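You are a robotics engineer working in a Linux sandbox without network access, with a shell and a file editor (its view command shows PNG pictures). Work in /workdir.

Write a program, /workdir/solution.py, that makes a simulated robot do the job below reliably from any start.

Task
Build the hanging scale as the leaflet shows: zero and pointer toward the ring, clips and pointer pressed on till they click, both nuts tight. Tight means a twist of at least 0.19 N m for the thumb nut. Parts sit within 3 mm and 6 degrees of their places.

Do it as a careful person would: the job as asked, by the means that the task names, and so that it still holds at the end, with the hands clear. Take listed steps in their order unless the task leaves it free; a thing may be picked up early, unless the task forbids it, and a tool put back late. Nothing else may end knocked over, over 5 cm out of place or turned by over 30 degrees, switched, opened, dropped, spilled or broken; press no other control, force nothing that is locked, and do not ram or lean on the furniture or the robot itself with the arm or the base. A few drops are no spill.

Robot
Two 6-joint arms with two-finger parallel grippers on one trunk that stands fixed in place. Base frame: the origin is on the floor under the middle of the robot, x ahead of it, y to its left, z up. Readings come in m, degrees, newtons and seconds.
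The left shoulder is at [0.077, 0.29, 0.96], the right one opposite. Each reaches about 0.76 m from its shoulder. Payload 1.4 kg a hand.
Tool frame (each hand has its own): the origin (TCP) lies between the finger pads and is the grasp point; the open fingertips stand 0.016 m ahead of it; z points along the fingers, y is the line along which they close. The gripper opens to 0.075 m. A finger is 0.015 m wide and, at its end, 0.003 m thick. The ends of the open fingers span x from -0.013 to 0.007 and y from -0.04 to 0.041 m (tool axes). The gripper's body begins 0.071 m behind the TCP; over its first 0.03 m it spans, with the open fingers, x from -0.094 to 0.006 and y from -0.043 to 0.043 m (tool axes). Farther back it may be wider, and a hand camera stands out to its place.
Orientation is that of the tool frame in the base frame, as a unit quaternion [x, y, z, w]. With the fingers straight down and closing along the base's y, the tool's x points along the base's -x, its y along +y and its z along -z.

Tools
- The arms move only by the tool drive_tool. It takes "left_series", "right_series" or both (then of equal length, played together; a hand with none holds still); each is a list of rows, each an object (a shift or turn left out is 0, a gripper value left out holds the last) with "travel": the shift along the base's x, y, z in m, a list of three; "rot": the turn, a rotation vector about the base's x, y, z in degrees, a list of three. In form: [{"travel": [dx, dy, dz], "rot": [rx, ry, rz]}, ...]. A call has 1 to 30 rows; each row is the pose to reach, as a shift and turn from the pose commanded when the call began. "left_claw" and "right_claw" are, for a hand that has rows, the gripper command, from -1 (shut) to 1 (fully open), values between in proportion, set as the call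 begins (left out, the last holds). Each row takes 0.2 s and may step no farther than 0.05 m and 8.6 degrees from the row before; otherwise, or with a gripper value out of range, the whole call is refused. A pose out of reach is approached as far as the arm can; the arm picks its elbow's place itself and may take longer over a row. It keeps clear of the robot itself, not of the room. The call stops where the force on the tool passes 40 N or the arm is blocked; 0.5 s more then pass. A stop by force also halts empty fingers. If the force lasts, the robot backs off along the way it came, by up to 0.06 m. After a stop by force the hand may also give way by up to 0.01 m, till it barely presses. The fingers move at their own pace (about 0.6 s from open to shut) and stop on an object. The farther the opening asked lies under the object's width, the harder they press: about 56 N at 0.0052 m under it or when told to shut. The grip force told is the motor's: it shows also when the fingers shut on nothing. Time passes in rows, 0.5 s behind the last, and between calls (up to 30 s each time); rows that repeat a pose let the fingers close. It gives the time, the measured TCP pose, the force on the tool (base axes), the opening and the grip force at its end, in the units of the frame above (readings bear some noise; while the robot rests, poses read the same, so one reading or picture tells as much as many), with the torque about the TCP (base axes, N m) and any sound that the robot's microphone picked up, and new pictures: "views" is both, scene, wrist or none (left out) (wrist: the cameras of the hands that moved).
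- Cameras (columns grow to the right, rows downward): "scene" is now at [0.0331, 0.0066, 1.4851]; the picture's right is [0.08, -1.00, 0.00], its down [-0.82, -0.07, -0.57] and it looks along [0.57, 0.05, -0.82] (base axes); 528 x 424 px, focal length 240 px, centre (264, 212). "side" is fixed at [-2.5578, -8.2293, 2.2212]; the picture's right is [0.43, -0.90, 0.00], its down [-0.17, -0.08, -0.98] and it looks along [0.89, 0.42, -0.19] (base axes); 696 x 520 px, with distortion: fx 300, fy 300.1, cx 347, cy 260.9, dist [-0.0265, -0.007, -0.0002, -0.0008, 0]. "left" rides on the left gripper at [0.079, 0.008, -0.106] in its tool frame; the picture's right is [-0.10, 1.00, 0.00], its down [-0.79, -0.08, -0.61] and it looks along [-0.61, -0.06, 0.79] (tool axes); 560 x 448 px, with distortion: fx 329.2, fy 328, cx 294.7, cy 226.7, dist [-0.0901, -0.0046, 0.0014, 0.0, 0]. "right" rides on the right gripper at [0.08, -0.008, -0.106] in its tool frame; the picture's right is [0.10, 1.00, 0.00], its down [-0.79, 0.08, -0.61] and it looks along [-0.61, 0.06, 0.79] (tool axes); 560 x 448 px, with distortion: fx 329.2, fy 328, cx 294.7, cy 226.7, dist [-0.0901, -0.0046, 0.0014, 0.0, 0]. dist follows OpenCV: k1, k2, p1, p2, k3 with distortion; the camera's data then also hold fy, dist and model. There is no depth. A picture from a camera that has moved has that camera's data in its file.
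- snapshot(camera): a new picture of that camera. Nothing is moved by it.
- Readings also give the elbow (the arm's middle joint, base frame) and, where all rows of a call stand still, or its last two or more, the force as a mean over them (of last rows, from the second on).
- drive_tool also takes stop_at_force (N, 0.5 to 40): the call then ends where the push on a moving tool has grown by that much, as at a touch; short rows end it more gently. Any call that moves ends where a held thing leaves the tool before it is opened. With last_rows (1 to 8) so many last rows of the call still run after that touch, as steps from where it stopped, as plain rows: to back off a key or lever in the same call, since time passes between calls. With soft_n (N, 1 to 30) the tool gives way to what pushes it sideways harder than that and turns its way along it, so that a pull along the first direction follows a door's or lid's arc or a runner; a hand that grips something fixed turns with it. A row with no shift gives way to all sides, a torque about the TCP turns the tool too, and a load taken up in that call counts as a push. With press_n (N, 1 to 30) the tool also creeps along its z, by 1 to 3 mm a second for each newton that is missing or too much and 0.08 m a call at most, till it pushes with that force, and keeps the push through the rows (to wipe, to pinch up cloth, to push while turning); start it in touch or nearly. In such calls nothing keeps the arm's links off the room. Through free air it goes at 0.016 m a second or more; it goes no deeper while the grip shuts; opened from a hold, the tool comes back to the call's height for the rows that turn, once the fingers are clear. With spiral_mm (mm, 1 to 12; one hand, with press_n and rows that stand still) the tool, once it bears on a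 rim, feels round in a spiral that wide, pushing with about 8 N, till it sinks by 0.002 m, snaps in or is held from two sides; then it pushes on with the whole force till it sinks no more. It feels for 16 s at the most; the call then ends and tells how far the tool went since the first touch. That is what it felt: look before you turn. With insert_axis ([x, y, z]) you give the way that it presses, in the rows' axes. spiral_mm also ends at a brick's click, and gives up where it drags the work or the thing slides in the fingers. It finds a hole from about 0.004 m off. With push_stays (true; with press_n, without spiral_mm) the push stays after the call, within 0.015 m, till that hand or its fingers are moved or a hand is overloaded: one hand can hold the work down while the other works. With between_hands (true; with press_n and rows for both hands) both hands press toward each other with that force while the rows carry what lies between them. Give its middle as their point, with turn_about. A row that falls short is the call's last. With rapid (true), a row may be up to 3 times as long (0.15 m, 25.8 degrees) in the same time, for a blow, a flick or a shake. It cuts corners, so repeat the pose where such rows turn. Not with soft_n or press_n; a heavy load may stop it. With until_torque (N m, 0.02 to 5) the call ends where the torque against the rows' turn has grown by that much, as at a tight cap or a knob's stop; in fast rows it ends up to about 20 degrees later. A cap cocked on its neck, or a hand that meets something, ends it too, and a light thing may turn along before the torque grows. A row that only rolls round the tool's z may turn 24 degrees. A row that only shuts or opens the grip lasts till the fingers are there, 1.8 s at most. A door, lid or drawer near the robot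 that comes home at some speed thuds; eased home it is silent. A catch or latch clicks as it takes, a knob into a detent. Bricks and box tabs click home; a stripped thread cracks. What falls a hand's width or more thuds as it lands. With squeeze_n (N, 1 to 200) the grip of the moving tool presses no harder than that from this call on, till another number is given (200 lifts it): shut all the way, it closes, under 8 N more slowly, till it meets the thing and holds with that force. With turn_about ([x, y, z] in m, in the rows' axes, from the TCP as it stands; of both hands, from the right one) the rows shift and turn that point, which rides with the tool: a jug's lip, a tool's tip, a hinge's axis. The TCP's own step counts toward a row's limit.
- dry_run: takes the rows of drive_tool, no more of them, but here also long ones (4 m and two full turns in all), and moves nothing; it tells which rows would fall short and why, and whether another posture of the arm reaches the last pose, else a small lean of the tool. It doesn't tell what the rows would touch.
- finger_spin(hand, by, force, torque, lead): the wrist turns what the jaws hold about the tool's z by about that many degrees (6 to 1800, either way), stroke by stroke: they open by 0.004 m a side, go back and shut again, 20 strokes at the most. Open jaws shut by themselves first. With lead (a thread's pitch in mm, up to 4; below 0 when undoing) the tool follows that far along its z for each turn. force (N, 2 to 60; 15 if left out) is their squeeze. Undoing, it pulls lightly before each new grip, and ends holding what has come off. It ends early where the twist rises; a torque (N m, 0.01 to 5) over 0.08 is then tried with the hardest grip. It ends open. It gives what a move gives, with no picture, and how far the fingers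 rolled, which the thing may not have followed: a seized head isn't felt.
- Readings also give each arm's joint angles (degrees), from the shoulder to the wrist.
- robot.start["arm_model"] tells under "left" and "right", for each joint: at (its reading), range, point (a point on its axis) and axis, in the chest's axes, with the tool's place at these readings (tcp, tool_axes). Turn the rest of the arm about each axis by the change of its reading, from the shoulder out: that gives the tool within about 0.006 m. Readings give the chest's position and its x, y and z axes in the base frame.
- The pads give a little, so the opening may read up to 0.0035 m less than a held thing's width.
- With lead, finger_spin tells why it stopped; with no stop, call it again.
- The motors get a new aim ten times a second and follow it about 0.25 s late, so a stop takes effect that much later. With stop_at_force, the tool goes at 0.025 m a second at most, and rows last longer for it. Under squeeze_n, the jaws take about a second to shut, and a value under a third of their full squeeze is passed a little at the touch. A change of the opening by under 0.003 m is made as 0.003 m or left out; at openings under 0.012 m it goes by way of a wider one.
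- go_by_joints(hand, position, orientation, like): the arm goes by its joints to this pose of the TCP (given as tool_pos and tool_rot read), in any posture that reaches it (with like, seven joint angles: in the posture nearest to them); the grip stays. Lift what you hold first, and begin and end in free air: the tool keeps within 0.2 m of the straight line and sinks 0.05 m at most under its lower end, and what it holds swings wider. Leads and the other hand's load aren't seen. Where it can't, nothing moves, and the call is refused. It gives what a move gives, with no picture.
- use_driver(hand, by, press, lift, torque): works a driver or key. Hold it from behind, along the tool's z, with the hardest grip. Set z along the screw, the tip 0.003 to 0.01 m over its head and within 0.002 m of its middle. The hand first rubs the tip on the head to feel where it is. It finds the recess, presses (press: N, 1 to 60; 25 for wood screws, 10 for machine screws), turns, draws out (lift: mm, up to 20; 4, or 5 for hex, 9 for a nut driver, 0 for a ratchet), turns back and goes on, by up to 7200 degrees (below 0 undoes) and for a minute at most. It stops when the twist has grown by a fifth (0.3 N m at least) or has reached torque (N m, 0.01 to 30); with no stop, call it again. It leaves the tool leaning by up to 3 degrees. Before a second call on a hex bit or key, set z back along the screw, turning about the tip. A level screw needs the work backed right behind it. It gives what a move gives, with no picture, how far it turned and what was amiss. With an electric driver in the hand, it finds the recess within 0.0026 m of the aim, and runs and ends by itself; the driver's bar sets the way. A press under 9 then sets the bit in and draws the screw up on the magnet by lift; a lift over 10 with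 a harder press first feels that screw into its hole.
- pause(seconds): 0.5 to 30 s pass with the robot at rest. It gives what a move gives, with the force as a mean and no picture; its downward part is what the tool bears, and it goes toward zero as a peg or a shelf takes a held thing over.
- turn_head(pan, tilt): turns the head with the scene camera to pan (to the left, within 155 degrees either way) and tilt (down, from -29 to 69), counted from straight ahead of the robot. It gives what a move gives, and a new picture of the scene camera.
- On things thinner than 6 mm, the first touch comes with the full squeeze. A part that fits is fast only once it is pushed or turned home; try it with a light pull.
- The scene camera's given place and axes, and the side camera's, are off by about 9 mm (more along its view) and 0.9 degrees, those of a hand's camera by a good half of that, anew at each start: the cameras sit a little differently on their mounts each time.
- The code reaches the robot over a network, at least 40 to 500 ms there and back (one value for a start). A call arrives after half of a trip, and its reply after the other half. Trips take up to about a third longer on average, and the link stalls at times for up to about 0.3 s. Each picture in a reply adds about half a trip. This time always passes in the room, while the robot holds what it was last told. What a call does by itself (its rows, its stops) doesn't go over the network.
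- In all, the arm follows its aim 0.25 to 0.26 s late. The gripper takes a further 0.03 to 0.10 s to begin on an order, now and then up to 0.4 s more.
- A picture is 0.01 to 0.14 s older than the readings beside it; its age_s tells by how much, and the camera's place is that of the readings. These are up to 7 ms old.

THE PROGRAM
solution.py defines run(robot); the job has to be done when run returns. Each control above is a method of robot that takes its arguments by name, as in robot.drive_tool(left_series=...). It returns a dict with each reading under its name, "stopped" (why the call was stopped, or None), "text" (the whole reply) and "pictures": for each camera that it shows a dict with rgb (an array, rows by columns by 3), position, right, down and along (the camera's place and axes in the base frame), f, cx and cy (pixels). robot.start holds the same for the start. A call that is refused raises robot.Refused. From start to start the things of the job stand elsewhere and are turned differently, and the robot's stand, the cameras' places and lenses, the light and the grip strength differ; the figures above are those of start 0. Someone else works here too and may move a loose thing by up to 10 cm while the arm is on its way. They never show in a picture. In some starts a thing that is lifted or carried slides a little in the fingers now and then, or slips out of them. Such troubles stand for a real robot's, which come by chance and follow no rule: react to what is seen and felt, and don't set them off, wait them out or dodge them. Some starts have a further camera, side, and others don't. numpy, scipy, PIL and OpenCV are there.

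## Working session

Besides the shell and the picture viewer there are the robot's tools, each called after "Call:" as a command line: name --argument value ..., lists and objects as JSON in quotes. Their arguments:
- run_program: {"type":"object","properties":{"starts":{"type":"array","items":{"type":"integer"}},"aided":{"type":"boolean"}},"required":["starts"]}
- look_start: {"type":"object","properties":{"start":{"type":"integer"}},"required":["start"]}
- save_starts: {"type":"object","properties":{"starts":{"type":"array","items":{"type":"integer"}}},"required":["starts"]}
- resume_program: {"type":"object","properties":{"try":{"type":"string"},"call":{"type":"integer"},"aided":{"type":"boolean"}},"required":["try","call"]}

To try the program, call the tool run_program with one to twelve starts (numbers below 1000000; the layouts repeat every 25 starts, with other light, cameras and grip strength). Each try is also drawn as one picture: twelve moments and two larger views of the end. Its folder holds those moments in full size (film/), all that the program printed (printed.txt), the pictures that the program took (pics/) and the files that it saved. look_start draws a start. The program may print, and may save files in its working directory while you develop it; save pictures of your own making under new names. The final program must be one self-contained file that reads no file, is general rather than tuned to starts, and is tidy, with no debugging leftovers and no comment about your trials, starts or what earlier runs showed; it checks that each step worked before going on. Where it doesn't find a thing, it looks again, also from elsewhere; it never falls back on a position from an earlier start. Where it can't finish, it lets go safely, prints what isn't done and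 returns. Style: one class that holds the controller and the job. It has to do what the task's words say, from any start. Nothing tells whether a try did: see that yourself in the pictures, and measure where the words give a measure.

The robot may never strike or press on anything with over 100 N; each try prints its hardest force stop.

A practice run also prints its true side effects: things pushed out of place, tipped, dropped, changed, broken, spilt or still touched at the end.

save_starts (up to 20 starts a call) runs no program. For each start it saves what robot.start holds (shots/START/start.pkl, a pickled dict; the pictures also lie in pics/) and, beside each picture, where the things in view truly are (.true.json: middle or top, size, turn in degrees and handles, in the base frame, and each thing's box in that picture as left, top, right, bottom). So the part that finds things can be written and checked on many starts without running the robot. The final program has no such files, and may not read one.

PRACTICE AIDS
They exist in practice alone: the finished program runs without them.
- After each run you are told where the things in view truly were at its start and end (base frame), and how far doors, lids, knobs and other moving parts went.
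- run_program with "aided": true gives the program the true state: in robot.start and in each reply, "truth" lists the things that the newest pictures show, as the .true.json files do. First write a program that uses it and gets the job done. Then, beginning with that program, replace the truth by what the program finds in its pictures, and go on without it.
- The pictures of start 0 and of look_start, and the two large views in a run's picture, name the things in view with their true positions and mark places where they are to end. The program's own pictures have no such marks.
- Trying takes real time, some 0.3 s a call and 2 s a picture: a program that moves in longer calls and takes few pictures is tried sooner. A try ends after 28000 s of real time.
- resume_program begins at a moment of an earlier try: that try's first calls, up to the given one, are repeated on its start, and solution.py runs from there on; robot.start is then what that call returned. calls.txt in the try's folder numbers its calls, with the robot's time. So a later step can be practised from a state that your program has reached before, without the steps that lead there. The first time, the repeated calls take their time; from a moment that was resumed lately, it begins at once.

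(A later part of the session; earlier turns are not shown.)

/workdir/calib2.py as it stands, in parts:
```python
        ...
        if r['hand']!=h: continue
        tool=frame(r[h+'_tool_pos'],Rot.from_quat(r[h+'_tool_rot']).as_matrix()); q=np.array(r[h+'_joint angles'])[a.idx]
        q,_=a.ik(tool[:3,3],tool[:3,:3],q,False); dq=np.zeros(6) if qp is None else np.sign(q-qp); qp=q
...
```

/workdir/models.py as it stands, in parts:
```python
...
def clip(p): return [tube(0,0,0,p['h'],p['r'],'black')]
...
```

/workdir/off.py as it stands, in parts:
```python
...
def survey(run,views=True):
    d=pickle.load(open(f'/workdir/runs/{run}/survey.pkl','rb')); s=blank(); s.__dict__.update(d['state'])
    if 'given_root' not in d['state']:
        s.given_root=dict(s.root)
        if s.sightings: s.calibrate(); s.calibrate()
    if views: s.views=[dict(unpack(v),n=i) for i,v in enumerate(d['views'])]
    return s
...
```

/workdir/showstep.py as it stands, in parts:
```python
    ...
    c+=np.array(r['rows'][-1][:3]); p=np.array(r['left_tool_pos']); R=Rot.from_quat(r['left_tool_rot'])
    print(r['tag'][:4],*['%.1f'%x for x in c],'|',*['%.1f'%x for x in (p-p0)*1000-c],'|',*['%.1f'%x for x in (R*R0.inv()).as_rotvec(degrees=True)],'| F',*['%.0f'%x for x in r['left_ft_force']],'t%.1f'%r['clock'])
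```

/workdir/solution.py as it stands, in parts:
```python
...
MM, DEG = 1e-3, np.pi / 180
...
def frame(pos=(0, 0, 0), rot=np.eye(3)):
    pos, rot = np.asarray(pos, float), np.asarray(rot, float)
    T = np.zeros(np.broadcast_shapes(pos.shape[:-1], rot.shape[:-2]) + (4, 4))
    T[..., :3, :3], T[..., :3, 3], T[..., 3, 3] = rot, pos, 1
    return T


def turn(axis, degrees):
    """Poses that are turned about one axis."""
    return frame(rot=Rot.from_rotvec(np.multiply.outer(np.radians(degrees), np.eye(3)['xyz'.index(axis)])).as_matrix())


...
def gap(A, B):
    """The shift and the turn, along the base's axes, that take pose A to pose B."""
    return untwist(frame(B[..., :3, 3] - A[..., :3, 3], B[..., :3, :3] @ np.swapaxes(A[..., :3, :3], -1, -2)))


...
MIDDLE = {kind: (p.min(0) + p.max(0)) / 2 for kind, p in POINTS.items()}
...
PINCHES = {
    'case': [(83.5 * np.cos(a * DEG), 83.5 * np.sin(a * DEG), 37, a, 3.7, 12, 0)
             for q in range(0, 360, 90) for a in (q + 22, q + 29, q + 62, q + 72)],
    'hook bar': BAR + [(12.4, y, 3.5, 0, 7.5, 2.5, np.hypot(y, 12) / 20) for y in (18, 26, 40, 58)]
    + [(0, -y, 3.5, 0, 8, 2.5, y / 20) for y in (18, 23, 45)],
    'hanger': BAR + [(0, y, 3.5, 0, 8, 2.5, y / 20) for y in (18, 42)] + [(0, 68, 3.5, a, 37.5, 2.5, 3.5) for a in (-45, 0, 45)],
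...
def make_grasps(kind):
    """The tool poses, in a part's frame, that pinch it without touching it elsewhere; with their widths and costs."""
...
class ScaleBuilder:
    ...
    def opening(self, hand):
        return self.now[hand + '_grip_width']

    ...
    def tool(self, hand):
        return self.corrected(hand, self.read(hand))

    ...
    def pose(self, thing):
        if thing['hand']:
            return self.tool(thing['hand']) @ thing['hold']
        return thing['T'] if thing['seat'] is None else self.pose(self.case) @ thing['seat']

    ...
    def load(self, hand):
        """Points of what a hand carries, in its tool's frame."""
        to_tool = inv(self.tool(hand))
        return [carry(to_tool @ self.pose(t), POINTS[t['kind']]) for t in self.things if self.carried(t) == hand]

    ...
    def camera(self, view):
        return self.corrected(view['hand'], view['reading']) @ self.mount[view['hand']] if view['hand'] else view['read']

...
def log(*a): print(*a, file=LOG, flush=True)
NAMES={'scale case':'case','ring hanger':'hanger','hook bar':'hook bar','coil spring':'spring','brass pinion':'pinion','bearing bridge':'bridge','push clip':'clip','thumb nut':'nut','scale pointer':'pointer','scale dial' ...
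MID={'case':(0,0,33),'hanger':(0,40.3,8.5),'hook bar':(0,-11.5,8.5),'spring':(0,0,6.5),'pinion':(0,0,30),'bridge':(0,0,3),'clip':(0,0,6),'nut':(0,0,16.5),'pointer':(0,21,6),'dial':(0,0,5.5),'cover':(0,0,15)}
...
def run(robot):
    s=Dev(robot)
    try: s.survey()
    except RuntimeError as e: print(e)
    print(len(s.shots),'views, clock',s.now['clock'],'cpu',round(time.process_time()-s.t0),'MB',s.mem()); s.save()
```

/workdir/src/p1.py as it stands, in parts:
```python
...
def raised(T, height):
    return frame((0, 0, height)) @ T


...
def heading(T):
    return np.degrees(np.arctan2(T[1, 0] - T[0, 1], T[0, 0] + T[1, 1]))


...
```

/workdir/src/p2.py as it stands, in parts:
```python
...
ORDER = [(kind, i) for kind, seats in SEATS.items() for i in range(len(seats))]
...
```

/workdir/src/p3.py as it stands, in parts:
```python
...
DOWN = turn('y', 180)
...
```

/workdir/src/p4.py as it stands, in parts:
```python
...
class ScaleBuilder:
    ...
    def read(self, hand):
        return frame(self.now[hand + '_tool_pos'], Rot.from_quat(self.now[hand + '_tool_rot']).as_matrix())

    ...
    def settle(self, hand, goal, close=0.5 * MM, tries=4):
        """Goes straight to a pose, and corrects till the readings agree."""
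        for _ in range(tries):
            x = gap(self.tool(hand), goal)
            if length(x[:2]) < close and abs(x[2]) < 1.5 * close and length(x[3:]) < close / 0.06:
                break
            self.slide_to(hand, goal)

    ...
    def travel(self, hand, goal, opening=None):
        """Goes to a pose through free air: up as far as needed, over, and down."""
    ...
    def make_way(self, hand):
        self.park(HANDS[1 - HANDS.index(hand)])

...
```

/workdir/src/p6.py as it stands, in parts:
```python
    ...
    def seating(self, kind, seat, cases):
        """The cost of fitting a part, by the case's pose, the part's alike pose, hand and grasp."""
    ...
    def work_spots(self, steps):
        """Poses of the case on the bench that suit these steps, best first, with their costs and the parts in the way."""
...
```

View /workdir/start0/pics/000_scene.png

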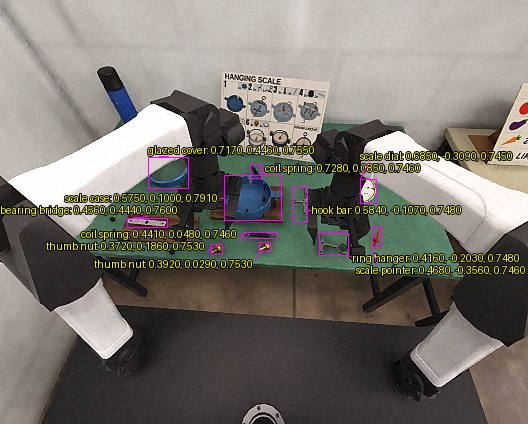

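View /workdir/runs/016_start14/film.png

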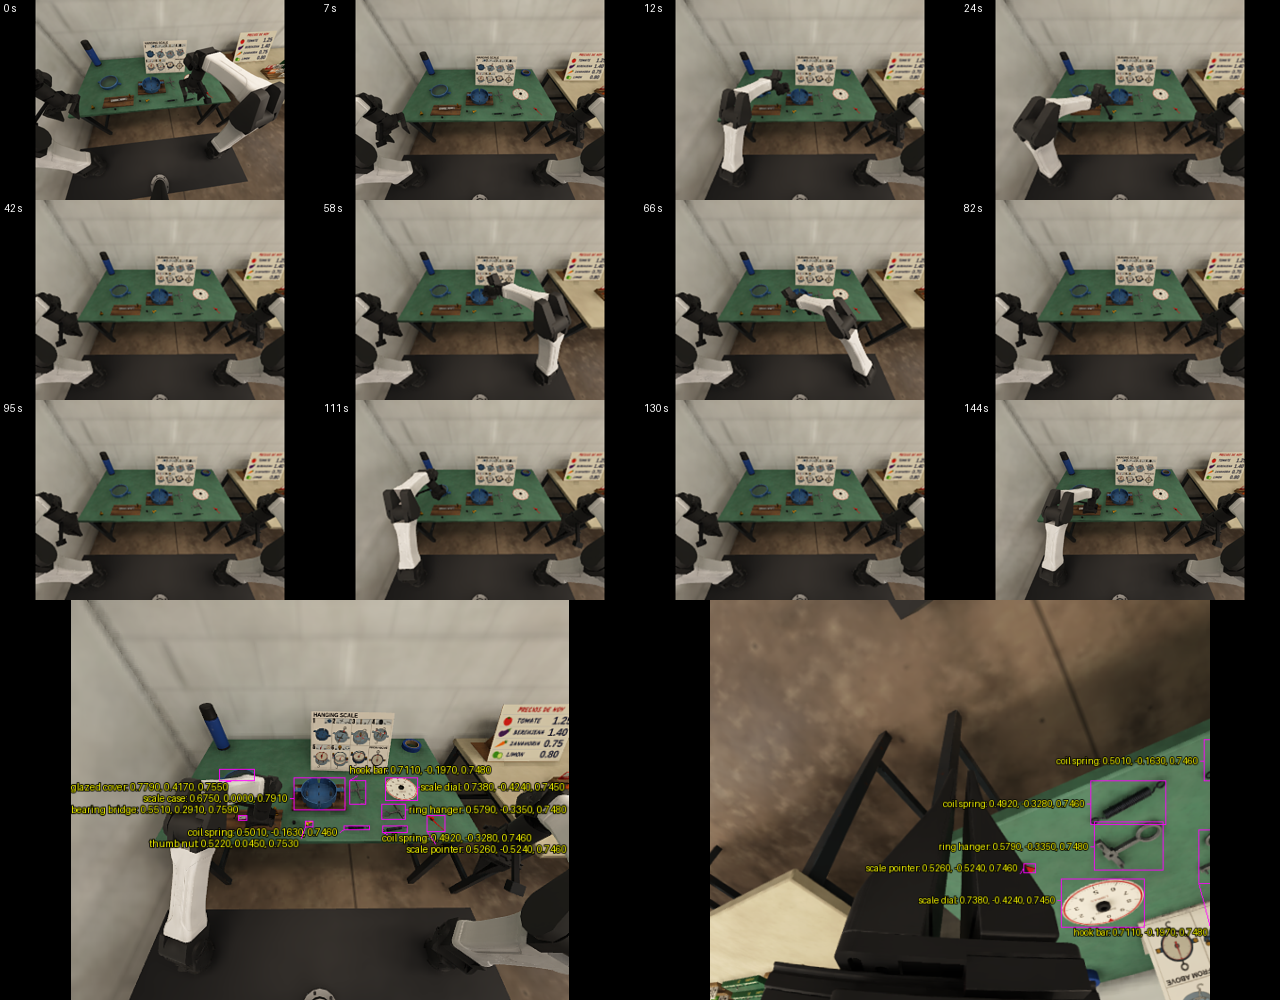

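```bash
cd /workdir && cat runs/016_start14/calls.txt | tail -5; cat runs/016_start14/log.txt | grep add; ls v; df -h . | tail -1; free -m; nproc
```

```text
61 136.1 s snapshot
62 140.1 s drive_tool
63 140.2 s snapshot
64 143.8 s drive_tool
65 143.9 s snapshot
add case [691.16   6.98 790.75] 90 0 #3
add board [544.92 301.39 744.65] 90 1 #21
add pinion [570.34 194.81 774.3 ] 0 0 #22
add cover [778.92 416.19 751.85] 77 1 #22
add dial [ 738.34 -429.27  744.94] -88 1 #23
add hook bar [ 704.61 -205.46  746.79] -80 1 #23
add hanger [ 581.59 -339.56  746.95] 15 1 #23
add bridge [566.09 312.64 749.66] 96 17 #23
add spring [ 493.82 -324.03  746.94] 10 0 #23
add spring [ 502.72 -162.09  745.86] 2 0 #23
add pointer [ 523.39 -527.72  744.95] 119 1 #23
add nut [505.54 511.11 753.32] -61 89 #24
add nut [521.78  43.06 751.9 ] -154 91 #25
add clip [529.97 110.72 745.15] 0 0 #25
add clip [468.47 321.24 746.02] 0 0 #26
a.png
b.png
c.png
mont.png
/dev/vda        252G  2.5G   79G   3% /
               total        used        free      shared  buff/cache   available
Mem:            3984         317        3735          13         111        3667
Swap:              0           0           0
2
```

```bash
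cd /workdir && cat > t.py <<'E'
exec(open('/workdir/off.py').read())
for run in (23,18,21,14,7,5,22,0):
    s=survey('016_start%d'%run,False); t=time.time()
    spots,cost,blocked,loose=s.work_spots(ORDER)
    print(run,'case',s.home[:2,3],len(spots),round(time.time()-t,1),'s')
    for n in np.argsort(cost)[:3]:
        print('   ',spots[n,:2,3]*1e3,round(heading(spots[n])),round(cost[n],1),[t['kind'] for t,b in zip(loose,blocked[n]) if b],
          [round(float(s.seating(k,i,spots[n:n+1]).min()),1) for k,i in ORDER])
E
python t.py
```

```text
23 case [0.58 0.15] 2172 3.9 s
    [396.25  36.25] 60 44.6 ['spring'] [0.6, 1.8, 1.5, 1.5, 0.0, 0.0, 0.0, 0.0, 0.0, 0.1, 0.0, 0.0, 0.0]
    [396.25  36.25] -150 44.7 ['spring'] [0.5, 1.8, 1.6, 1.5, 0.0, 0.0, 0.0, 0.0, 0.0, 0.0, 0.0, 0.2, 0.0]
    [396.25  12.25] 45 44.7 ['spring'] [0.5, 1.9, 1.5, 1.7, 0.0, 0.0, 0.0, 0.0, 0.0, 0.0, 0.0, 0.0, 0.0]
18 case [0.53 0.2 ] 3373 5.9 s
    [360.25  12.25] -120 50.8 ['pointer'] [0.5, 2.0, 1.5, 1.5, 0.0, 0.0, 0.0, 0.0, 0.0, 0.0, 0.0, 0.0, 0.0]
    [360.25  12.25] -135 50.8 ['pointer'] [0.5, 1.8, 1.5, 1.5, 0.0, 0.0, 0.0, 0.0, 0.0, 0.0, 0.0, 0.0, 0.0]
    [342.25  60.25] -135 50.8 ['pointer'] [0.5, 1.8, 1.5, 1.5, 0.0, 0.0, 0.0, 0.0, 0.0, 0.0, 0.0, 0.0, 0.0]
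21 case [0.58 0.05] 1113 2.2 s
    [396.25 -35.75] -135 44.5 ['spring', 'spring'] [0.5, 1.8, 1.5, 1.5, 0.0, 0.0, 0.0, 0.0, 0.0, 0.0, 0.0, 0.2, 0.0]
    [396.25 -59.75] -120 45.3 ['spring', 'spring'] [0.5, 1.8, 1.5, 1.5, 0.0, 0.0, 0.0, 0.0, 0.0, 0.0, 0.0, 0.1, 0.0]
    [396.25 -35.75] 45 46.4 ['spring', 'spring'] [0.6, 1.8, 1.5, 1.5, 0.0, 0.0, 0.0, 0.0, 0.0, 0.0, 0.0, 0.0, 0.2]
14 case [ 0.68 -0.  ] 213 0.8 s
    [504.25  60.25] 135 76.2 ['nut', 'clip'] [1.0, 1.9, 3.8, 1.6, 0.5, 1.4, 3.2, 0.0, 0.6, 0.7, 0.0, inf, 0.0]
    [504.25  36.25] 150 77.3 ['nut', 'clip'] [1.4, 1.9, 5.9, 1.6, 0.9, 1.5, 3.5, 0.0, 1.0, 1.2, 0.0, inf, 0.0]
    [ 504.25 -131.75] 30 77.6 ['spring'] [0.9, 1.9, 1.5, 2.9, 0.1, 0.8, 0.0, 1.9, 0.2, 0.2, 0.0, 0.0, inf]
7 case [0.63 0.  ] 398 1.1 s
    [450.25 -11.75] 30 56.3 ['spring'] [1.4, 1.8, 1.5, 3.6, 0.3, 0.7, 0.0, 1.7, 0.4, 0.6, 0.0, 0.0, inf]
    [450.25 -35.75] 30 58.2 ['spring', 'spring'] [0.8, 1.9, 1.5, 2.8, 0.0, 0.8, 0.0, 1.4, 0.0, 0.2, 0.0, 0.0, inf]
    [450.25  60.25] 135 58.7 ['spring', 'clip'] [0.7, 1.8, 1.7, 1.5, 0.0, 0.4, 1.0, 0.0, 0.0, 0.1, 0.0, inf, 0.0]
5 case [ 0.63 -0.  ] 391 1.1 s
    [450.25  36.25] 150 58.5 ['nut'] [0.5, 1.9, 2.7, 1.5, 0.0, 0.7, 1.6, 0.0, 0.0, 0.1, 0.0, inf, 0.0]
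    [450.25  12.25] 165 60.8 ['spring', 'nut'] [0.7, 1.8, 2.5, 1.5, 0.3, 1.0, 1.9, 0.0, 0.3, 0.4, 0.0, inf, 0.0]
    [450.25  60.25] 30 60.9 ['nut'] [1.8, 1.8, 1.7, 2.2, 0.0, 0.3, 0.0, 0.3, 0.0, 0.3, 0.0, 0.0, 3.5]
22 case [0.58 0.15] 1844 3.6 s
    [396.25  12.25] -120 55.4 ['spring', 'nut'] [0.5, 2.4, 1.7, 1.5, 0.0, 0.0, 0.0, 0.0, 0.0, 0.1, 0.0, 0.0, 0.0]
    [396.25 -11.75] -120 55.4 ['spring', 'nut'] [0.5, 2.2, 1.7, 1.5, 0.0, 0.0, 0.0, 0.0, 0.0, 0.0, 0.0, 0.0, 0.0]
    [396.25  36.25] -120 55.5 ['spring', 'nut'] [0.5, 2.4, 1.7, 1.5, 0.0, 0.0, 0.0, 0.0, 0.0, 0.1, 0.0, 0.0, 0.0]
0 case [0.58 0.1 ] 1640 3.1 s
    [396.25  36.25] -135 48.4 ['spring', 'nut'] [0.5, 2.1, 1.5, 1.5, 0.0, 0.0, 0.0, 0.0, 0.0, 0.1, 0.0, 0.0, 0.0]
    [396.25  36.25] -150 48.4 ['spring', 'nut'] [0.5, 1.8, 1.6, 1.5, 0.0, 0.0, 0.0, 0.0, 0.0, 0.0, 0.0, 0.1, 0.0]
    [396.25  12.25] -135 48.4 ['spring', 'nut'] [0.5, 2.2, 1.8, 1.5, 0.0, 0.0, 0.0, 0.0, 0.0, 0.0, 0.0, 0.0, 0.0]
```

```bash
cd /workdir && cat > src/dbg.py <<'E'

import pickle, time, traceback, os
np.set_printoptions(precision=1, suppress=True, linewidth=220)
LOG = open('log.txt', 'w')
def log(*a): print(*a, file=LOG, flush=True)
NAMES={'scale case':'case','ring hanger':'hanger','hook bar':'hook bar','coil spring':'spring','brass pinion':'pinion','bearing bridge':'bridge','push clip':'clip','thumb nut':'nut','scale pointer':'pointer','scale dial':'dial','glazed cover':'cover'}
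MID={'case':(0,0,33),'hanger':(0,40.3,8.5),'hook bar':(0,-11.5,8.5),'spring':(0,0,6.5),'pinion':(0,0,30),'bridge':(0,0,3),'clip':(0,0,6),'nut':(0,0,16.5),'pointer':(0,21,6),'dial':(0,0,5.5),'cover':(0,0,15)}
def true_pose(t): return frame(t['centre'])@turn('z',t['yaw'])@frame(-np.array(MID[NAMES[t['name']]])*MM)
def mmdeg(x): return x*np.r_[[1e3]*3,[1/DEG]*3]
def brief(T): return '%s h%.1f t%.1f'%(T[:3,3]*1e3,heading(T),np.degrees(np.arccos(np.clip(T[2,2],-1,1))))
class Counter:
    def __init__(c,robot,n): c.robot,c.n,c.start,c.last=robot,n,robot.start,None
    def __getattr__(c,name):
        def f(**k):
            c.n+=1; c.last=getattr(c.robot,name)(**k); return c.last
        return f
class Dev(ScaleBuilder):
    tag=''; verbose=False; keep=True
    def __init__(s,robot,resume=None):
        s.shots=[]; s.t0=time.process_time()
        if resume:
            d=pickle.load(open(resume,'rb')); s.__dict__.update(d['state']); s.robot=Counter(robot,d['n'])
            s.grasps,s.seats,s.views={kind: make_grasps(kind) for kind in PINCHES},{},[]
        else: super().__init__(Counter(robot,0))
    def checkpoint(s,name):
        if not s.keep: return
        st={k:v for k,v in s.__dict__.items() if k not in('robot','grasps','seats','views','shots','t0','verbose','keep')}
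        st['now']={k:v for k,v in s.now.items() if k!='pictures'}; st['counts']={k:v.astype(np.float32) for k,v in st['counts'].items()}
        pickle.dump(dict(state=st,n=s.robot.n),open('ck_%d.pkl'%s.robot.n,'wb')); log('CHECKPOINT',name,s.robot.n,'t=%.0f'%s.now['clock'])
    def look(s,hand):
        v=super().look(hand); v['n']=s.robot.n; tr=s.robot.last.get('truth')
        s.shots.append(dict(n=v['n'],hand=hand,opening=hand and s.opening(hand),truth=tr,tag=s.tag,camera=s.camera(v),mount=hand and s.mount[hand],reading=v.get('reading'),
                            poses=[(t['kind'],s.pose(t),t['hand'],t['seat'] is not None) for t in s.things],fits=[]))
        return v
    def see(s,view,thing,*a,**k):
        f=super().see(view,thing,*a,**k)
        if 'T' in thing:
            log('  see #%d'%view['n'],view['hand'],thing['kind'],round(f['share'],2),f['count'],mmdeg(gap(s.pose(thing),f['T'])))
            if s.shots and s.shots[-1]['n']==view['n']: s.shots[-1]['fits'].append((thing['kind'],f['T'],f['share']))
        return f
    def call(s,name,**k):
        r=super().call(name,**k)
        if r['stopped']: log('  STOP',s.robot.n,name,r['stopped'])
        if s.verbose or name!='drive_tool' or any(x in k for x in('press_n','stop_at_force','until_torque')):
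            h=k.get('hand') or ('left' if 'left_series' in k else 'right')
            log('  call',s.robot.n,name,{a:b for a,b in k.items() if 'series' not in a},h[0],s.tool(h)[:3,3]*1e3,'F',np.array(r[h+'_ft_force']),'w %.1f'%(1e3*s.opening(h)),r[h+'_finger_force'],s.extra(r))
        elif s.extra(r): log('  note',s.robot.n,s.extra(r))
        return r
    def extra(s,r):
        keys=('clock','_tool_','_ft_force','_wrist_torque','_grip_width','_finger_force','_joint angles','_elbow','chest ','head pan')
        return ' | '.join(l for l in r['text'].split('\n') if l.strip() and not any(k in l.split(':')[0] for k in keys))[:400]
    def add(s,kind,T):
        if T is not None: log('add',kind,brief(T@frame(MIDDLE[kind])),'#%d'%s.robot.n)
        return super().add(kind,T)
    def face_case(s,v): r=super().face_case(v); log('votes',r)
    def save(s): pickle.dump(s.shots,open('shots.pkl','wb'))
    def mem(s): import resource; return resource.getrusage(0).ru_maxrss//1024
def run(robot):
    s=Dev(robot,RESUME)
    try: experiment(s)
    except Exception as e: log(traceback.format_exc()); print('ERR',repr(e)[:200])
    print(len(s.shots),'views, clock',round(s.now['clock']),'calls',s.robot.n,'cpu',round(time.process_time()-s.t0),'MB',s.mem()); s.save()
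E
cat > build.py <<'E'
import sys,glob,os
# build.py [experiment file [run_folder:call]] -> solution.py
os.chdir('/workdir')
parts=sorted(glob.glob('src/p*.py'))+(['src/dbg.py',sys.argv[1]] if sys.argv[1:] else ['src/end.py'])
text=''.join(open(f).read() for f in parts)
if sys.argv[1:]:
    ck=None
    if sys.argv[2:]:
        run,n=sys.argv[2].split(':'); ck=glob.glob(f'/workdir/runs/{run}*/ck_{n}.pkl'); assert len(ck)==1,ck; ck=ck[0]; print(ck)
    text+='\nRESUME=%r\n'%ck
compile(text,'solution.py','exec'); open('solution.py','w').write(text)
E
cat > exp/survey.py <<'E'
def experiment(s):
    s.survey(); s.checkpoint('survey')
E
python build.py exp/survey.py
```

```text
(no output)
```

Call:
run_program --starts '[0,14]' --aided true

```text
start 0: the program ran to its end; ended at 185 s after 73 calls; force stops 0; side effects: none; picture: runs/017_start0/film.png
truly, at the start (base frame, m): ring hanger middle [0.416, -0.203, 0.748], turned 169.0 degrees; hook bar middle [0.584, -0.107, 0.748], turned -85.0 degrees; coil spring middle [0.441, 0.048, 0.746], turned -1.0 degrees; coil spring middle [0.728, 0.085, 0.746], turned 120.0 degrees; brass pinion middle [0.47, 0.295, 0.778], turned -90.0 degrees; bearing bridge middle [0.456, 0.444, 0.76], turned -92.0 degrees; scale dial middle [0.685, -0.309, 0.745], turned 174.0 degrees; glazed cover middle [0.717, 0.446, 0.755], turned 55.0 degrees; scale pointer middle [0.468, -0.356, 0.746], turned -115.0 degrees; push clip middle [0.358, 0.332, 0.746], turned -82.0 degrees; thumb nut middle [0.372, 0.186, 0.753], turned 129.0 degrees; push clip middle [0.47, 0.582, 0.746], turned -164.0 degrees; thumb nut middle [0.392, 0.029, 0.753], turned 124.0 degrees; scale case middle [0.575, 0.1, 0.791], turned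 -90.0 degrees
truly, at the end (base frame, m): ring hanger middle [0.416, -0.203, 0.748], turned 169.0 degrees; hook bar middle [0.584, -0.107, 0.748], turned -85.0 degrees; coil spring middle [0.441, 0.048, 0.746], turned -1.0 degrees; coil spring middle [0.728, 0.085, 0.746], turned 120.0 degrees; brass pinion middle [0.47, 0.295, 0.778], turned -90.0 degrees; bearing bridge middle [0.456, 0.444, 0.76], turned -92.0 degrees; scale dial middle [0.685, -0.309, 0.745], turned 174.0 degrees; glazed cover middle [0.717, 0.446, 0.755], turned 55.0 degrees; scale pointer middle [0.468, -0.356, 0.746], turned -115.0 degrees; push clip middle [0.358, 0.332, 0.746], turned -82.0 degrees; thumb nut middle [0.372, 0.186, 0.753], turned 129.0 degrees; push clip middle [0.47, 0.582, 0.746], turned -164.0 degrees; thumb nut middle [0.392, 0.029, 0.753], turned 124.0 degrees
29 views, clock 184 calls 73 cpu 17 MB 191

start 14: the program ran to its end; ended at 133 s after 61 calls; force stops 0; side effects: none; picture: runs/017_start14/film.png
truly, at the start (base frame, m): ring hanger middle [0.579, -0.335, 0.748], turned 15.0 degrees; hook bar middle [0.711, -0.197, 0.748], turned -81.0 degrees; coil spring middle [0.492, -0.328, 0.746], turned -170.0 degrees; coil spring middle [0.501, -0.163, 0.746], turned 3.0 degrees; brass pinion middle [0.57, 0.195, 0.778], turned -90.0 degrees; bearing bridge middle [0.551, 0.291, 0.759], turned -82.0 degrees; scale dial middle [0.738, -0.424, 0.745], turned -89.0 degrees; glazed cover middle [0.779, 0.417, 0.755], turned 77.0 degrees; scale pointer middle [0.526, -0.524, 0.746], turned 119.0 degrees; push clip middle [0.469, 0.32, 0.746], turned 14.0 degrees; thumb nut middle [0.507, 0.51, 0.753], turned 31.0 degrees; push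 clip middle [0.53, 0.113, 0.746], turned 62.0 degrees; thumb nut middle [0.522, 0.045, 0.753], turned -66.0 degrees
truly, at the end (base frame, m): ring hanger middle [0.579, -0.335, 0.748], turned 15.0 degrees; hook bar middle [0.711, -0.197, 0.748], turned -81.0 degrees; coil spring middle [0.492, -0.328, 0.746], turned -170.0 degrees; coil spring middle [0.501, -0.163, 0.746], turned 3.0 degrees; brass pinion middle [0.57, 0.195, 0.778], turned -90.0 degrees; bearing bridge middle [0.551, 0.291, 0.759], turned -82.0 degrees; scale dial middle [0.738, -0.424, 0.745], turned -89.0 degrees; glazed cover middle [0.779, 0.417, 0.755], turned 77.0 degrees; scale pointer middle [0.526, -0.524, 0.746], turned 119.0 degrees; push clip middle [0.469, 0.32, 0.746], turned 14.0 degrees; thumb nut middle [0.522, 0.045, 0.753], turned -66.0 degrees; scale case middle [0.675, 0.0, 0.791], turned -90.0 degrees
25 views, clock 132 calls 61 cpu 15 MB 188
```

```bash
cd /workdir && grep CHECK runs/017*/log.txt; cat > exp/touch.py <<'E'
def experiment(s):
    h='right'; s.make_way(h); s.verbose=True
    P=frame((0.40,-0.08,s.bench+0.016))@turn('z',30)@DOWN
    log('bench',s.bench)
    s.travel(h,raised(P,0.02),0); s.settle(h,raised(P,0.006))
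    row=lambda z:dict(travel=[0,0,z])
    log('plain steps')
    for k in range(8): s.call('drive_tool',right_series=[row(-0.002)]*3)
    for k in range(8): s.call('drive_tool',right_series=[row(0.002)]*3)
    s.settle(h,raised(P,0.01))
    for n in (1,2,4):
        log('press',n)
        s.call('drive_tool',right_series=[row(0)]*8,press_n=n,insert_axis=[0,0,-1])
        s.call('pause',seconds=0.5)
        s.call('drive_tool',right_series=[row(0.005),row(0.01)])
        s.settle(h,raised(P,0.01))
    for n in (2,4):
        log('stop',n)
        s.call('drive_tool',right_series=[row(-0.002*k) for k in range(1,11)],stop_at_force=n)
        s.call('drive_tool',right_series=[row(0.005),row(0.01)])
        s.settle(h,raised(P,0.01))
    log('sideways while pressing')
    s.call('drive_tool',right_series=[row(0)]*6,press_n=4,insert_axis=[0,0,-1])
    for k in range(6): s.call('drive_tool',right_series=[dict(travel=[0,0.001,0])]*2,press_n=4,insert_axis=[0,0,-1]); s.look(h)
E
python build.py exp/touch.py 017_start0:73
```

```text
runs/017_start0/log.txt:CHECKPOINT survey 73 t=184
runs/017_start14/log.txt:CHECKPOINT survey 61 t=132
/workdir/runs/017_start0/ck_73.pkl
```

Call:
resume_program --try "runs/017_start0" --call 73

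```text
start 0: the program ran to its end; ended at 282 s after 63 calls; force stops 0; side effects: none; picture: runs/018_start0/film.png
truly, at the start (base frame, m): ring hanger middle [0.416, -0.203, 0.748], turned 169.0 degrees; hook bar middle [0.584, -0.107, 0.748], turned -85.0 degrees; coil spring middle [0.441, 0.048, 0.746], turned -1.0 degrees; coil spring middle [0.728, 0.085, 0.746], turned 120.0 degrees; brass pinion middle [0.47, 0.295, 0.778], turned -90.0 degrees; bearing bridge middle [0.456, 0.444, 0.76], turned -92.0 degrees; scale dial middle [0.685, -0.309, 0.745], turned 174.0 degrees; glazed cover middle [0.717, 0.446, 0.755], turned 55.0 degrees; scale pointer middle [0.468, -0.356, 0.746], turned -115.0 degrees; push clip middle [0.358, 0.332, 0.746], turned -82.0 degrees; thumb nut middle [0.372, 0.186, 0.753], turned 129.0 degrees; push clip middle [0.47, 0.582, 0.746], turned -164.0 degrees; thumb nut middle [0.392, 0.029, 0.753], turned 124.0 degrees; scale case middle [0.575, 0.1, 0.791], turned -90.0 degrees
truly, at the end (base frame, m): ring hanger middle [0.416, -0.203, 0.748], turned 169.0 degrees; hook bar middle [0.584, -0.107, 0.748], turned -85.0 degrees; coil spring middle [0.441, 0.048, 0.746], turned -1.0 degrees; coil spring middle [0.728, 0.085, 0.746], turned 120.0 degrees; brass pinion middle [0.47, 0.295, 0.778], turned -90.0 degrees; bearing bridge middle [0.456, 0.444, 0.76], turned -92.0 degrees; scale dial middle [0.685, -0.309, 0.745], turned 174.0 degrees; glazed cover middle [0.717, 0.446, 0.755], turned 55.0 degrees; push clip middle [0.358, 0.332, 0.746], turned -82.0 degrees; thumb nut middle [0.372, 0.186, 0.753], turned 129.0 degrees; push clip middle [0.47, 0.582, 0.746], turned -164.0 degrees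; thumb nut middle [0.392, 0.029, 0.753], turned 124.0 degrees; scale case middle [0.575, 0.1, 0.791], turned -90.0 degrees
6 views, clock 281 calls 136 cpu 1 MB 110
```

```bash
cd /workdir && ls runs | tail -2; cut -c1-330 runs/018*/log.txt
```

```text
017_start14
018_start0
  note 74 left joints allow a turn about the tool's z of: [120.0, -120.0]
bench 0.7391106182095071
  call 75 drive_tool {'right_claw': -1.0} r [400.  -80.  777.9] F [-2.7 -1.6  1.5] w 0.0 42.9 right joints allow a turn about the tool's z of: [120.0, -120.0]
  call 76 drive_tool {} r [400.6 -79.5 760.6] F [-0.2 -0.9  2.3] w 0.0 42.5 right joints allow a turn about the tool's z of: [120.0, -120.0]
  call 77 drive_tool {} r [399.4 -80.2 760. ] F [2.4 1.2 0.1] w 0.0 43.2 right joints allow a turn about the tool's z of: [120.0, -120.0]
  call 78 drive_tool {} r [400.4 -80.7 760.2] F [-0.9 -0.5 -0.4] w 0.0 43.0 right joints allow a turn about the tool's z of: [120.0, -120.0]
  call 79 drive_tool {} r [399.9 -79.8 760.4] F [-1.2 -1.2 -0.8] w 0.0 43.0 right joints allow a turn about the tool's z of: [120.0, -120.0]
plain steps
  call 80 drive_tool {} r [400.  -79.7 760.1] F [-1.6 -1.   1.4] w 0.0 43.4 left_mean force: [2.2, 0.97, 0.07] | right_mean force: [-1.38, -0.83, 1.12] | right joints allow a turn about the tool's z of: [120.0, -120.0]
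  call 81 drive_tool {} r [400.4 -79.4 758.3] F [-0.7 -1.3  2.3] w 0.0 43.3 left_mean force: [1.59, 1.09, 0.24] | right_mean force: [-1.17, -1.23, 1.9] | right joints allow a turn about the tool's z of: [120.0, -120.0]
  call 82 drive_tool {} r [400.1 -79.4 756.6] F [-1.2 -1.9  2.6] w 0.0 43.7 left_mean force: [1.82, 1.04, 0.0] | right_mean force: [-2.18, -1.38, 2.03] | right joints allow a turn about the tool's z of: [120.0, -120.0]
  call 83 drive_tool {} r [400.2 -79.5 755.6] F [-1.3 -0.8  4. ] w 0.0 43.1 left_mean force: [1.85, 0.88, -0.12] | right_mean force: [-0.43, -0.51, 4.06] | right joints allow a turn about the tool's z of: [120.0, -120.0]
  call 84 drive_tool {} r [400.1 -79.6 755.2] F [-1.7 -2.5  7.9] w 0.0 43.0 left_mean force: [1.42, 0.71, -0.06] | right_mean force: [-3.14, -2.32, 7.36] | right joints allow a turn about the tool's z of: [120.0, -120.0]
  call 85 drive_tool {} r [399.9 -79.3 754.8] F [-3.2 -3.   9.2] w 0.0 42.6 left_mean force: [1.29, 0.73, 0.27] | right_mean force: [-2.55, -1.94, 10.3] | right joints allow a turn about the tool's z of: [120.0, -120.0]
  call 86 drive_tool {} r [399.7 -79.5 754.3] F [-1.5 -1.5 13.9] w 0.0 43.5 left_mean force: [1.29, 0.74, 0.15] | right_mean force: [-1.6, -1.55, 13.94] | right joints allow a turn about the tool's z of: [120.0, -120.0]
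  call 87 drive_tool {} r [399.7 -79.7 753.8] F [-0.5 -0.9 16. ] w 0.0 43.5 left_mean force: [1.43, 0.61, 0.08] | right_mean force: [0.06, -0.76, 15.52] | right joints allow a turn about the tool's z of: [120.0, -120.0]
  call 88 drive_tool {} r [400.  -79.9 754.2] F [ 4.1  1.6 12.1] w 0.0 43.1 left_mean force: [1.5, 0.92, -0.05] | right_mean force: [1.95, 0.85, 12.71] | right joints allow a turn about the tool's z of: [120.0, -120.0]
  call 89 drive_tool {} r [400.2 -79.7 754.8] F [4.  1.6 9.4] w 0.0 43.6 left_mean force: [1.08, 0.55, -0.13] | right_mean force: [4.07, 2.15, 9.65] | right joints allow a turn about the tool's z of: [120.0, -120.0]
  call 90 drive_tool {} r [400.3 -79.6 755.1] F [2.4 2.  7.9] w 0.0 42.8 left_mean force: [1.06, 0.51, 0.34] | right_mean force: [2.58, 1.42, 7.16] | right joints allow a turn about the tool's z of: [120.0, -120.0]
  call 91 drive_tool {} r [400.3 -79.5 755.7] F [1.1 0.9 4.5] w 0.0 42.9 left_mean force: [0.67, 0.68, -0.14] | right_mean force: [1.77, 1.23, 4.1] | right joints allow a turn about the tool's z of: [120.0, -120.0]
  call 92 drive_tool {} r [400.7 -80.  756.1] F [4.8 3.1 2.1] w 0.0 43.1 left_mean force: [0.93, 0.49, 0.05] | right_mean force: [3.92, 2.46, 1.91] | right joints allow a turn about the tool's z of: [120.0, -120.0]
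  call 93 drive_tool {} r [400.5 -79.7 756.5] F [-0.3 -0.5 -1.1] w 0.0 42.9 left_mean force: [1.16, 0.18, 0.17] | right_mean force: [-0.82, -0.05, -0.91] | right joints allow a turn about the tool's z of: [120.0, -120.0]
  call 94 drive_tool {} r [400.2 -79.9 757.6] F [ 5.5  3.6 -1.8] w 0.0 43.0 left_mean force: [0.98, 0.24, 0.04] | right_mean force: [3.89, 2.68, -2.99] | right joints allow a turn about the tool's z of: [120.0, -120.0]
  call 95 drive_tool {} r [399.7 -79.9 759.2] F [ 0.9  0.8 -3.8] w 0.0 44.2 left_mean force: [0.86, 0.66, 0.2] | right_mean force: [1.8, 1.2, -2.77] | right joints allow a turn about the tool's z of: [120.0, -120.0]
  call 96 drive_tool {} r [400.  -80.2 765.5] F [ 1.2  0.7 -3.2] w 0.0 43.3 right joints allow a turn about the tool's z of: [120.0, -120.0]
press 1
  call 97 drive_tool {'press_n': 1, 'insert_axis': [0, 0, -1]} r [400.8 -79.5 764.8] F [-1.5 -1.1  1.5] w 0.0 43.3 left_mean force: [0.71, 0.38, -0.23] | right_mean force: [-0.97, -0.87, 0.13] | right joints allow a turn about the tool's z of: [120.0, -120.0]
  call 98 pause {'seconds': 0.5} r [400.4 -80.3 764.8] F [0.1 0.3 0.2] w 0.0 42.8 left_mean force: [0.66, 0.41, -0.38] | right_mean force: [-0.12, -0.16, 0.74]
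  call 99 drive_tool {} r [399.9 -80.7 770.8] F [ 0.9  0.5 -2.9] w 0.0 43.0 right joints allow a turn about the tool's z of: [120.0, -120.0]
  call 100 drive_tool {} r [401.  -79.7 769.1] F [-2.4 -0.9  1.3] w 0.0 43.1 right joints allow a turn about the tool's z of: [120.0, -120.0]
  call 101 drive_tool {} r [400.3 -79.6 765.7] F [-0.9  1.   2.3] w 0.0 43.5 right joints allow a turn about the tool's z of: [120.0, -120.0]
press 2
  call 102 drive_tool {'press_n': 2, 'insert_axis': [0, 0, -1]} r [399.7 -80.  758.1] F [-2.4 -2.1  1.1] w 0.0 43.3 left_mean force: [0.77, 0.29, -0.16] | right_mean force: [-1.33, -1.03, 2.28] | right joints allow a turn about the tool's z of: [120.0, -120.0]
  call 103 pause {'seconds': 0.5} r [399.7 -80.  758.1] F [-2.2 -2.8  1.9] w 0.0 43.0 left_mean force: [0.5, 0.24, -0.47] | right_mean force: [-3.13, -2.32, 1.44]
  call 104 drive_tool {} r [399.5 -79.8 765. ] F [ 2.8 -0.1 -2.4] w 0.0 43.0 right joints allow a turn about the tool's z of: [120.0, -120.0]
  call 105 drive_tool {} r [399.7 -79.7 765.9] F [ 5.5  3.2 -2. ] w 0.0 43.2 right joints allow a turn about the tool's z of: [120.0, -120.0]
  call 106 drive_tool {} r [399.5 -80.3 765.4] F [ 2.6  0.8 -1.8] w 0.0 43.3 right joints allow a turn about the tool's z of: [120.0, -120.0]
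  call 107 drive_tool {} r [401.4 -79.9 766.5] F [-6.5 -4.2  1.8] w 0.0 42.9 right joints allow a turn about the tool's z of: [120.0, -120.0]
  call 108 drive_tool {} r [400.4 -79.5 766. ] F [-1.4 -1.7  0.6] w 0.0 43.1 right joints allow a turn about the tool's z of: [120.0, -120.0]
press 4
  call 109 drive_tool {'press_n': 4, 'insert_axis': [0, 0, -1]} r [399.9 -80.9 755.4] F [1.3 0.2 7.2] w 0.0 43.1 left_mean force: [0.39, 0.1, -0.07] | right_mean force: [-1.96, -1.29, 3.8] | right joints allow a turn about the tool's z of: [120.0, -120.0]
  call 110 pause {'seconds': 0.5} r [399.9 -80.9 755.3] F [1.8 0.6 6.8] w 0.0 43.2 left_mean force: [0.4, 0.14, -0.28] | right_mean force: [0.31, 0.38, 7.12]
  call 111 drive_tool {} r [399.2 -80.7 759.2] F [ 3.2  2.1 -3. ] w 0.0 43.1 right joints allow a turn about the tool's z of: [120.0, -120.0]
  call 112 drive_tool {} r [399.7 -80.1 765.4] F [ 5.2  2.8 -1.2] w 0.0 43.4 right joints allow a turn about the tool's z of: [120.0, -120.0]
stop 2
  STOP 113 drive_tool stopped in row 4 (right hand): the force on the tool changed by as much as was asked; the commanded pose now lies on the row's line, as far along as the tool got
  call 113 drive_tool {'stop_at_force': 2} r [400.5 -80.2 764.2] F [-2.4 -1.2  0.3] w 0.0 43.1 right joints allow a turn about the tool's z of: [120.0, -120.0] | stopped in row 4 (right hand): the force on the tool changed by as much as was asked; the commanded pose now lies on the row's line, as far along as the tool got
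  call 114 drive_tool {} r [399.2 -80.3 771.7] F [ 1.8  1.  -2.1] w 0.0 42.2 right joints allow a turn about the tool's z of: [120.0, -120.0]
  call 115 drive_tool {} r [401.  -80.1 768.6] F [-6.  -3.8  2.3] w 0.0 43.4 right joints allow a turn about the tool's z of: [120.0, -120.0]
  call 116 drive_tool {} r [400.5 -79.9 766.1] F [1.6 1.6 0.3] w 0.0 42.5 right joints allow a turn about the tool's z of: [120.0, -120.0]
  call 117 drive_tool {} r [399.4 -79.3 764.5] F [-0.1 -1.   1.1] w 0.0 43.1 right joints allow a turn about the tool's z of: [120.0, -120.0]
  call 118 drive_tool {} r [399.6 -79.6 764.6] F [-0.8 -0.8  1.5] w 0.0 43.3 right joints allow a turn about the tool's z of: [120.0, -120.0]
stop 4
  STOP 119 drive_tool stopped in row 6 (right hand): the force on the tool changed by as much as was asked; the commanded pose now lies on the row's line, as far along as the tool got
  call 119 drive_tool {'stop_at_force': 4} r [399.8 -80.2 756.8] F [-0.8 -0.3 -1.3] w 0.0 43.0 right joints allow a turn about the tool's z of: [120.0, -120.0] | stopped in row 6 (right hand): the force on the tool changed by as much as was asked; the commanded pose now lies on the row's line, as far along as the tool got
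  call 120 drive_tool {} r [400.1 -79.9 766.3] F [-4.3 -3.1  0.3] w 0.0 42.6 right joints allow a turn about the tool's z of: [120.0, -120.0]
  call 121 drive_tool {} r [400.4 -79.7 766.3] F [-3.  -2.3  0.4] w 0.0 43.2 right joints allow a turn about the tool's z of: [120.0, -120.0]
  call 122 drive_tool {} r [399.1 -80.5 765. ] F [1.8 1.4 0.3] w 0.0 43.7 right joints allow a turn about the tool's z of: [120.0, -120.0]
  call 123 drive_tool {} r [400.5 -79.9 765.8] F [-4.4 -3.2  1.6] w 0.0 42.2 right joints allow a turn about the tool's z of: [120.0, -120.0]
sideways while pressing
  call 124 drive_tool {'press_n': 4, 'insert_axis': [0, 0, -1]} r [400.6 -79.8 756.6] F [-2.3 -2.   2.1] w 0.0 42.5 left_mean force: [0.23, 0.05, 0.04] | right_mean force: [-3.1, -1.7, 2.36] | right joints allow a turn about the tool's z of: [120.0, -120.0]
  call 125 drive_tool {'press_n': 4, 'insert_axis': [0, 0, -1]} r [400.2 -79.3 755.2] F [-2.7 -1.4  5.7] w 0.0 43.5 right joints allow a turn about the tool's z of: [120.0, -120.0]
  call 127 drive_tool {'press_n': 4, 'insert_axis': [0, 0, -1]} r [400.  -78.8 755.1] F [-2.9 -2.6  6.5] w 0.0 43.1 right joints allow a turn about the tool's z of: [120.0, -120.0]
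  call 129 drive_tool {'press_n': 4, 'insert_axis': [0, 0, -1]} r [400.  -78.6 755.2] F [-4.7 -3.   6.9] w 0.0 42.7 right joints allow a turn about the tool's z of: [120.0, -120.0]
  call 131 drive_tool {'press_n': 4, 'insert_axis': [0, 0, -1]} r [399.9 -78.4 755.3] F [-4.9 -4.3  7.2] w 0.0 43.3 right joints allow a turn about the tool's z of: [120.0, -120.0]
  call 133 drive_tool {'press_n': 4, 'insert_axis': [0, 0, -1]} r [399.9 -78.1 755.3] F [-3.9 -4.2  6.7] w 0.0 43.0 right joints allow a turn about the tool's z of: [120.0, -120.0]
  call 135 drive_tool {'press_n': 4, 'insert_axis': [0, 0, -1]} r [399.7 -77.8 755.1] F [-2.8 -2.9  8.2] w 0.0 43.6 right joints allow a turn about the tool's z of: [120.0, -120.0]
```

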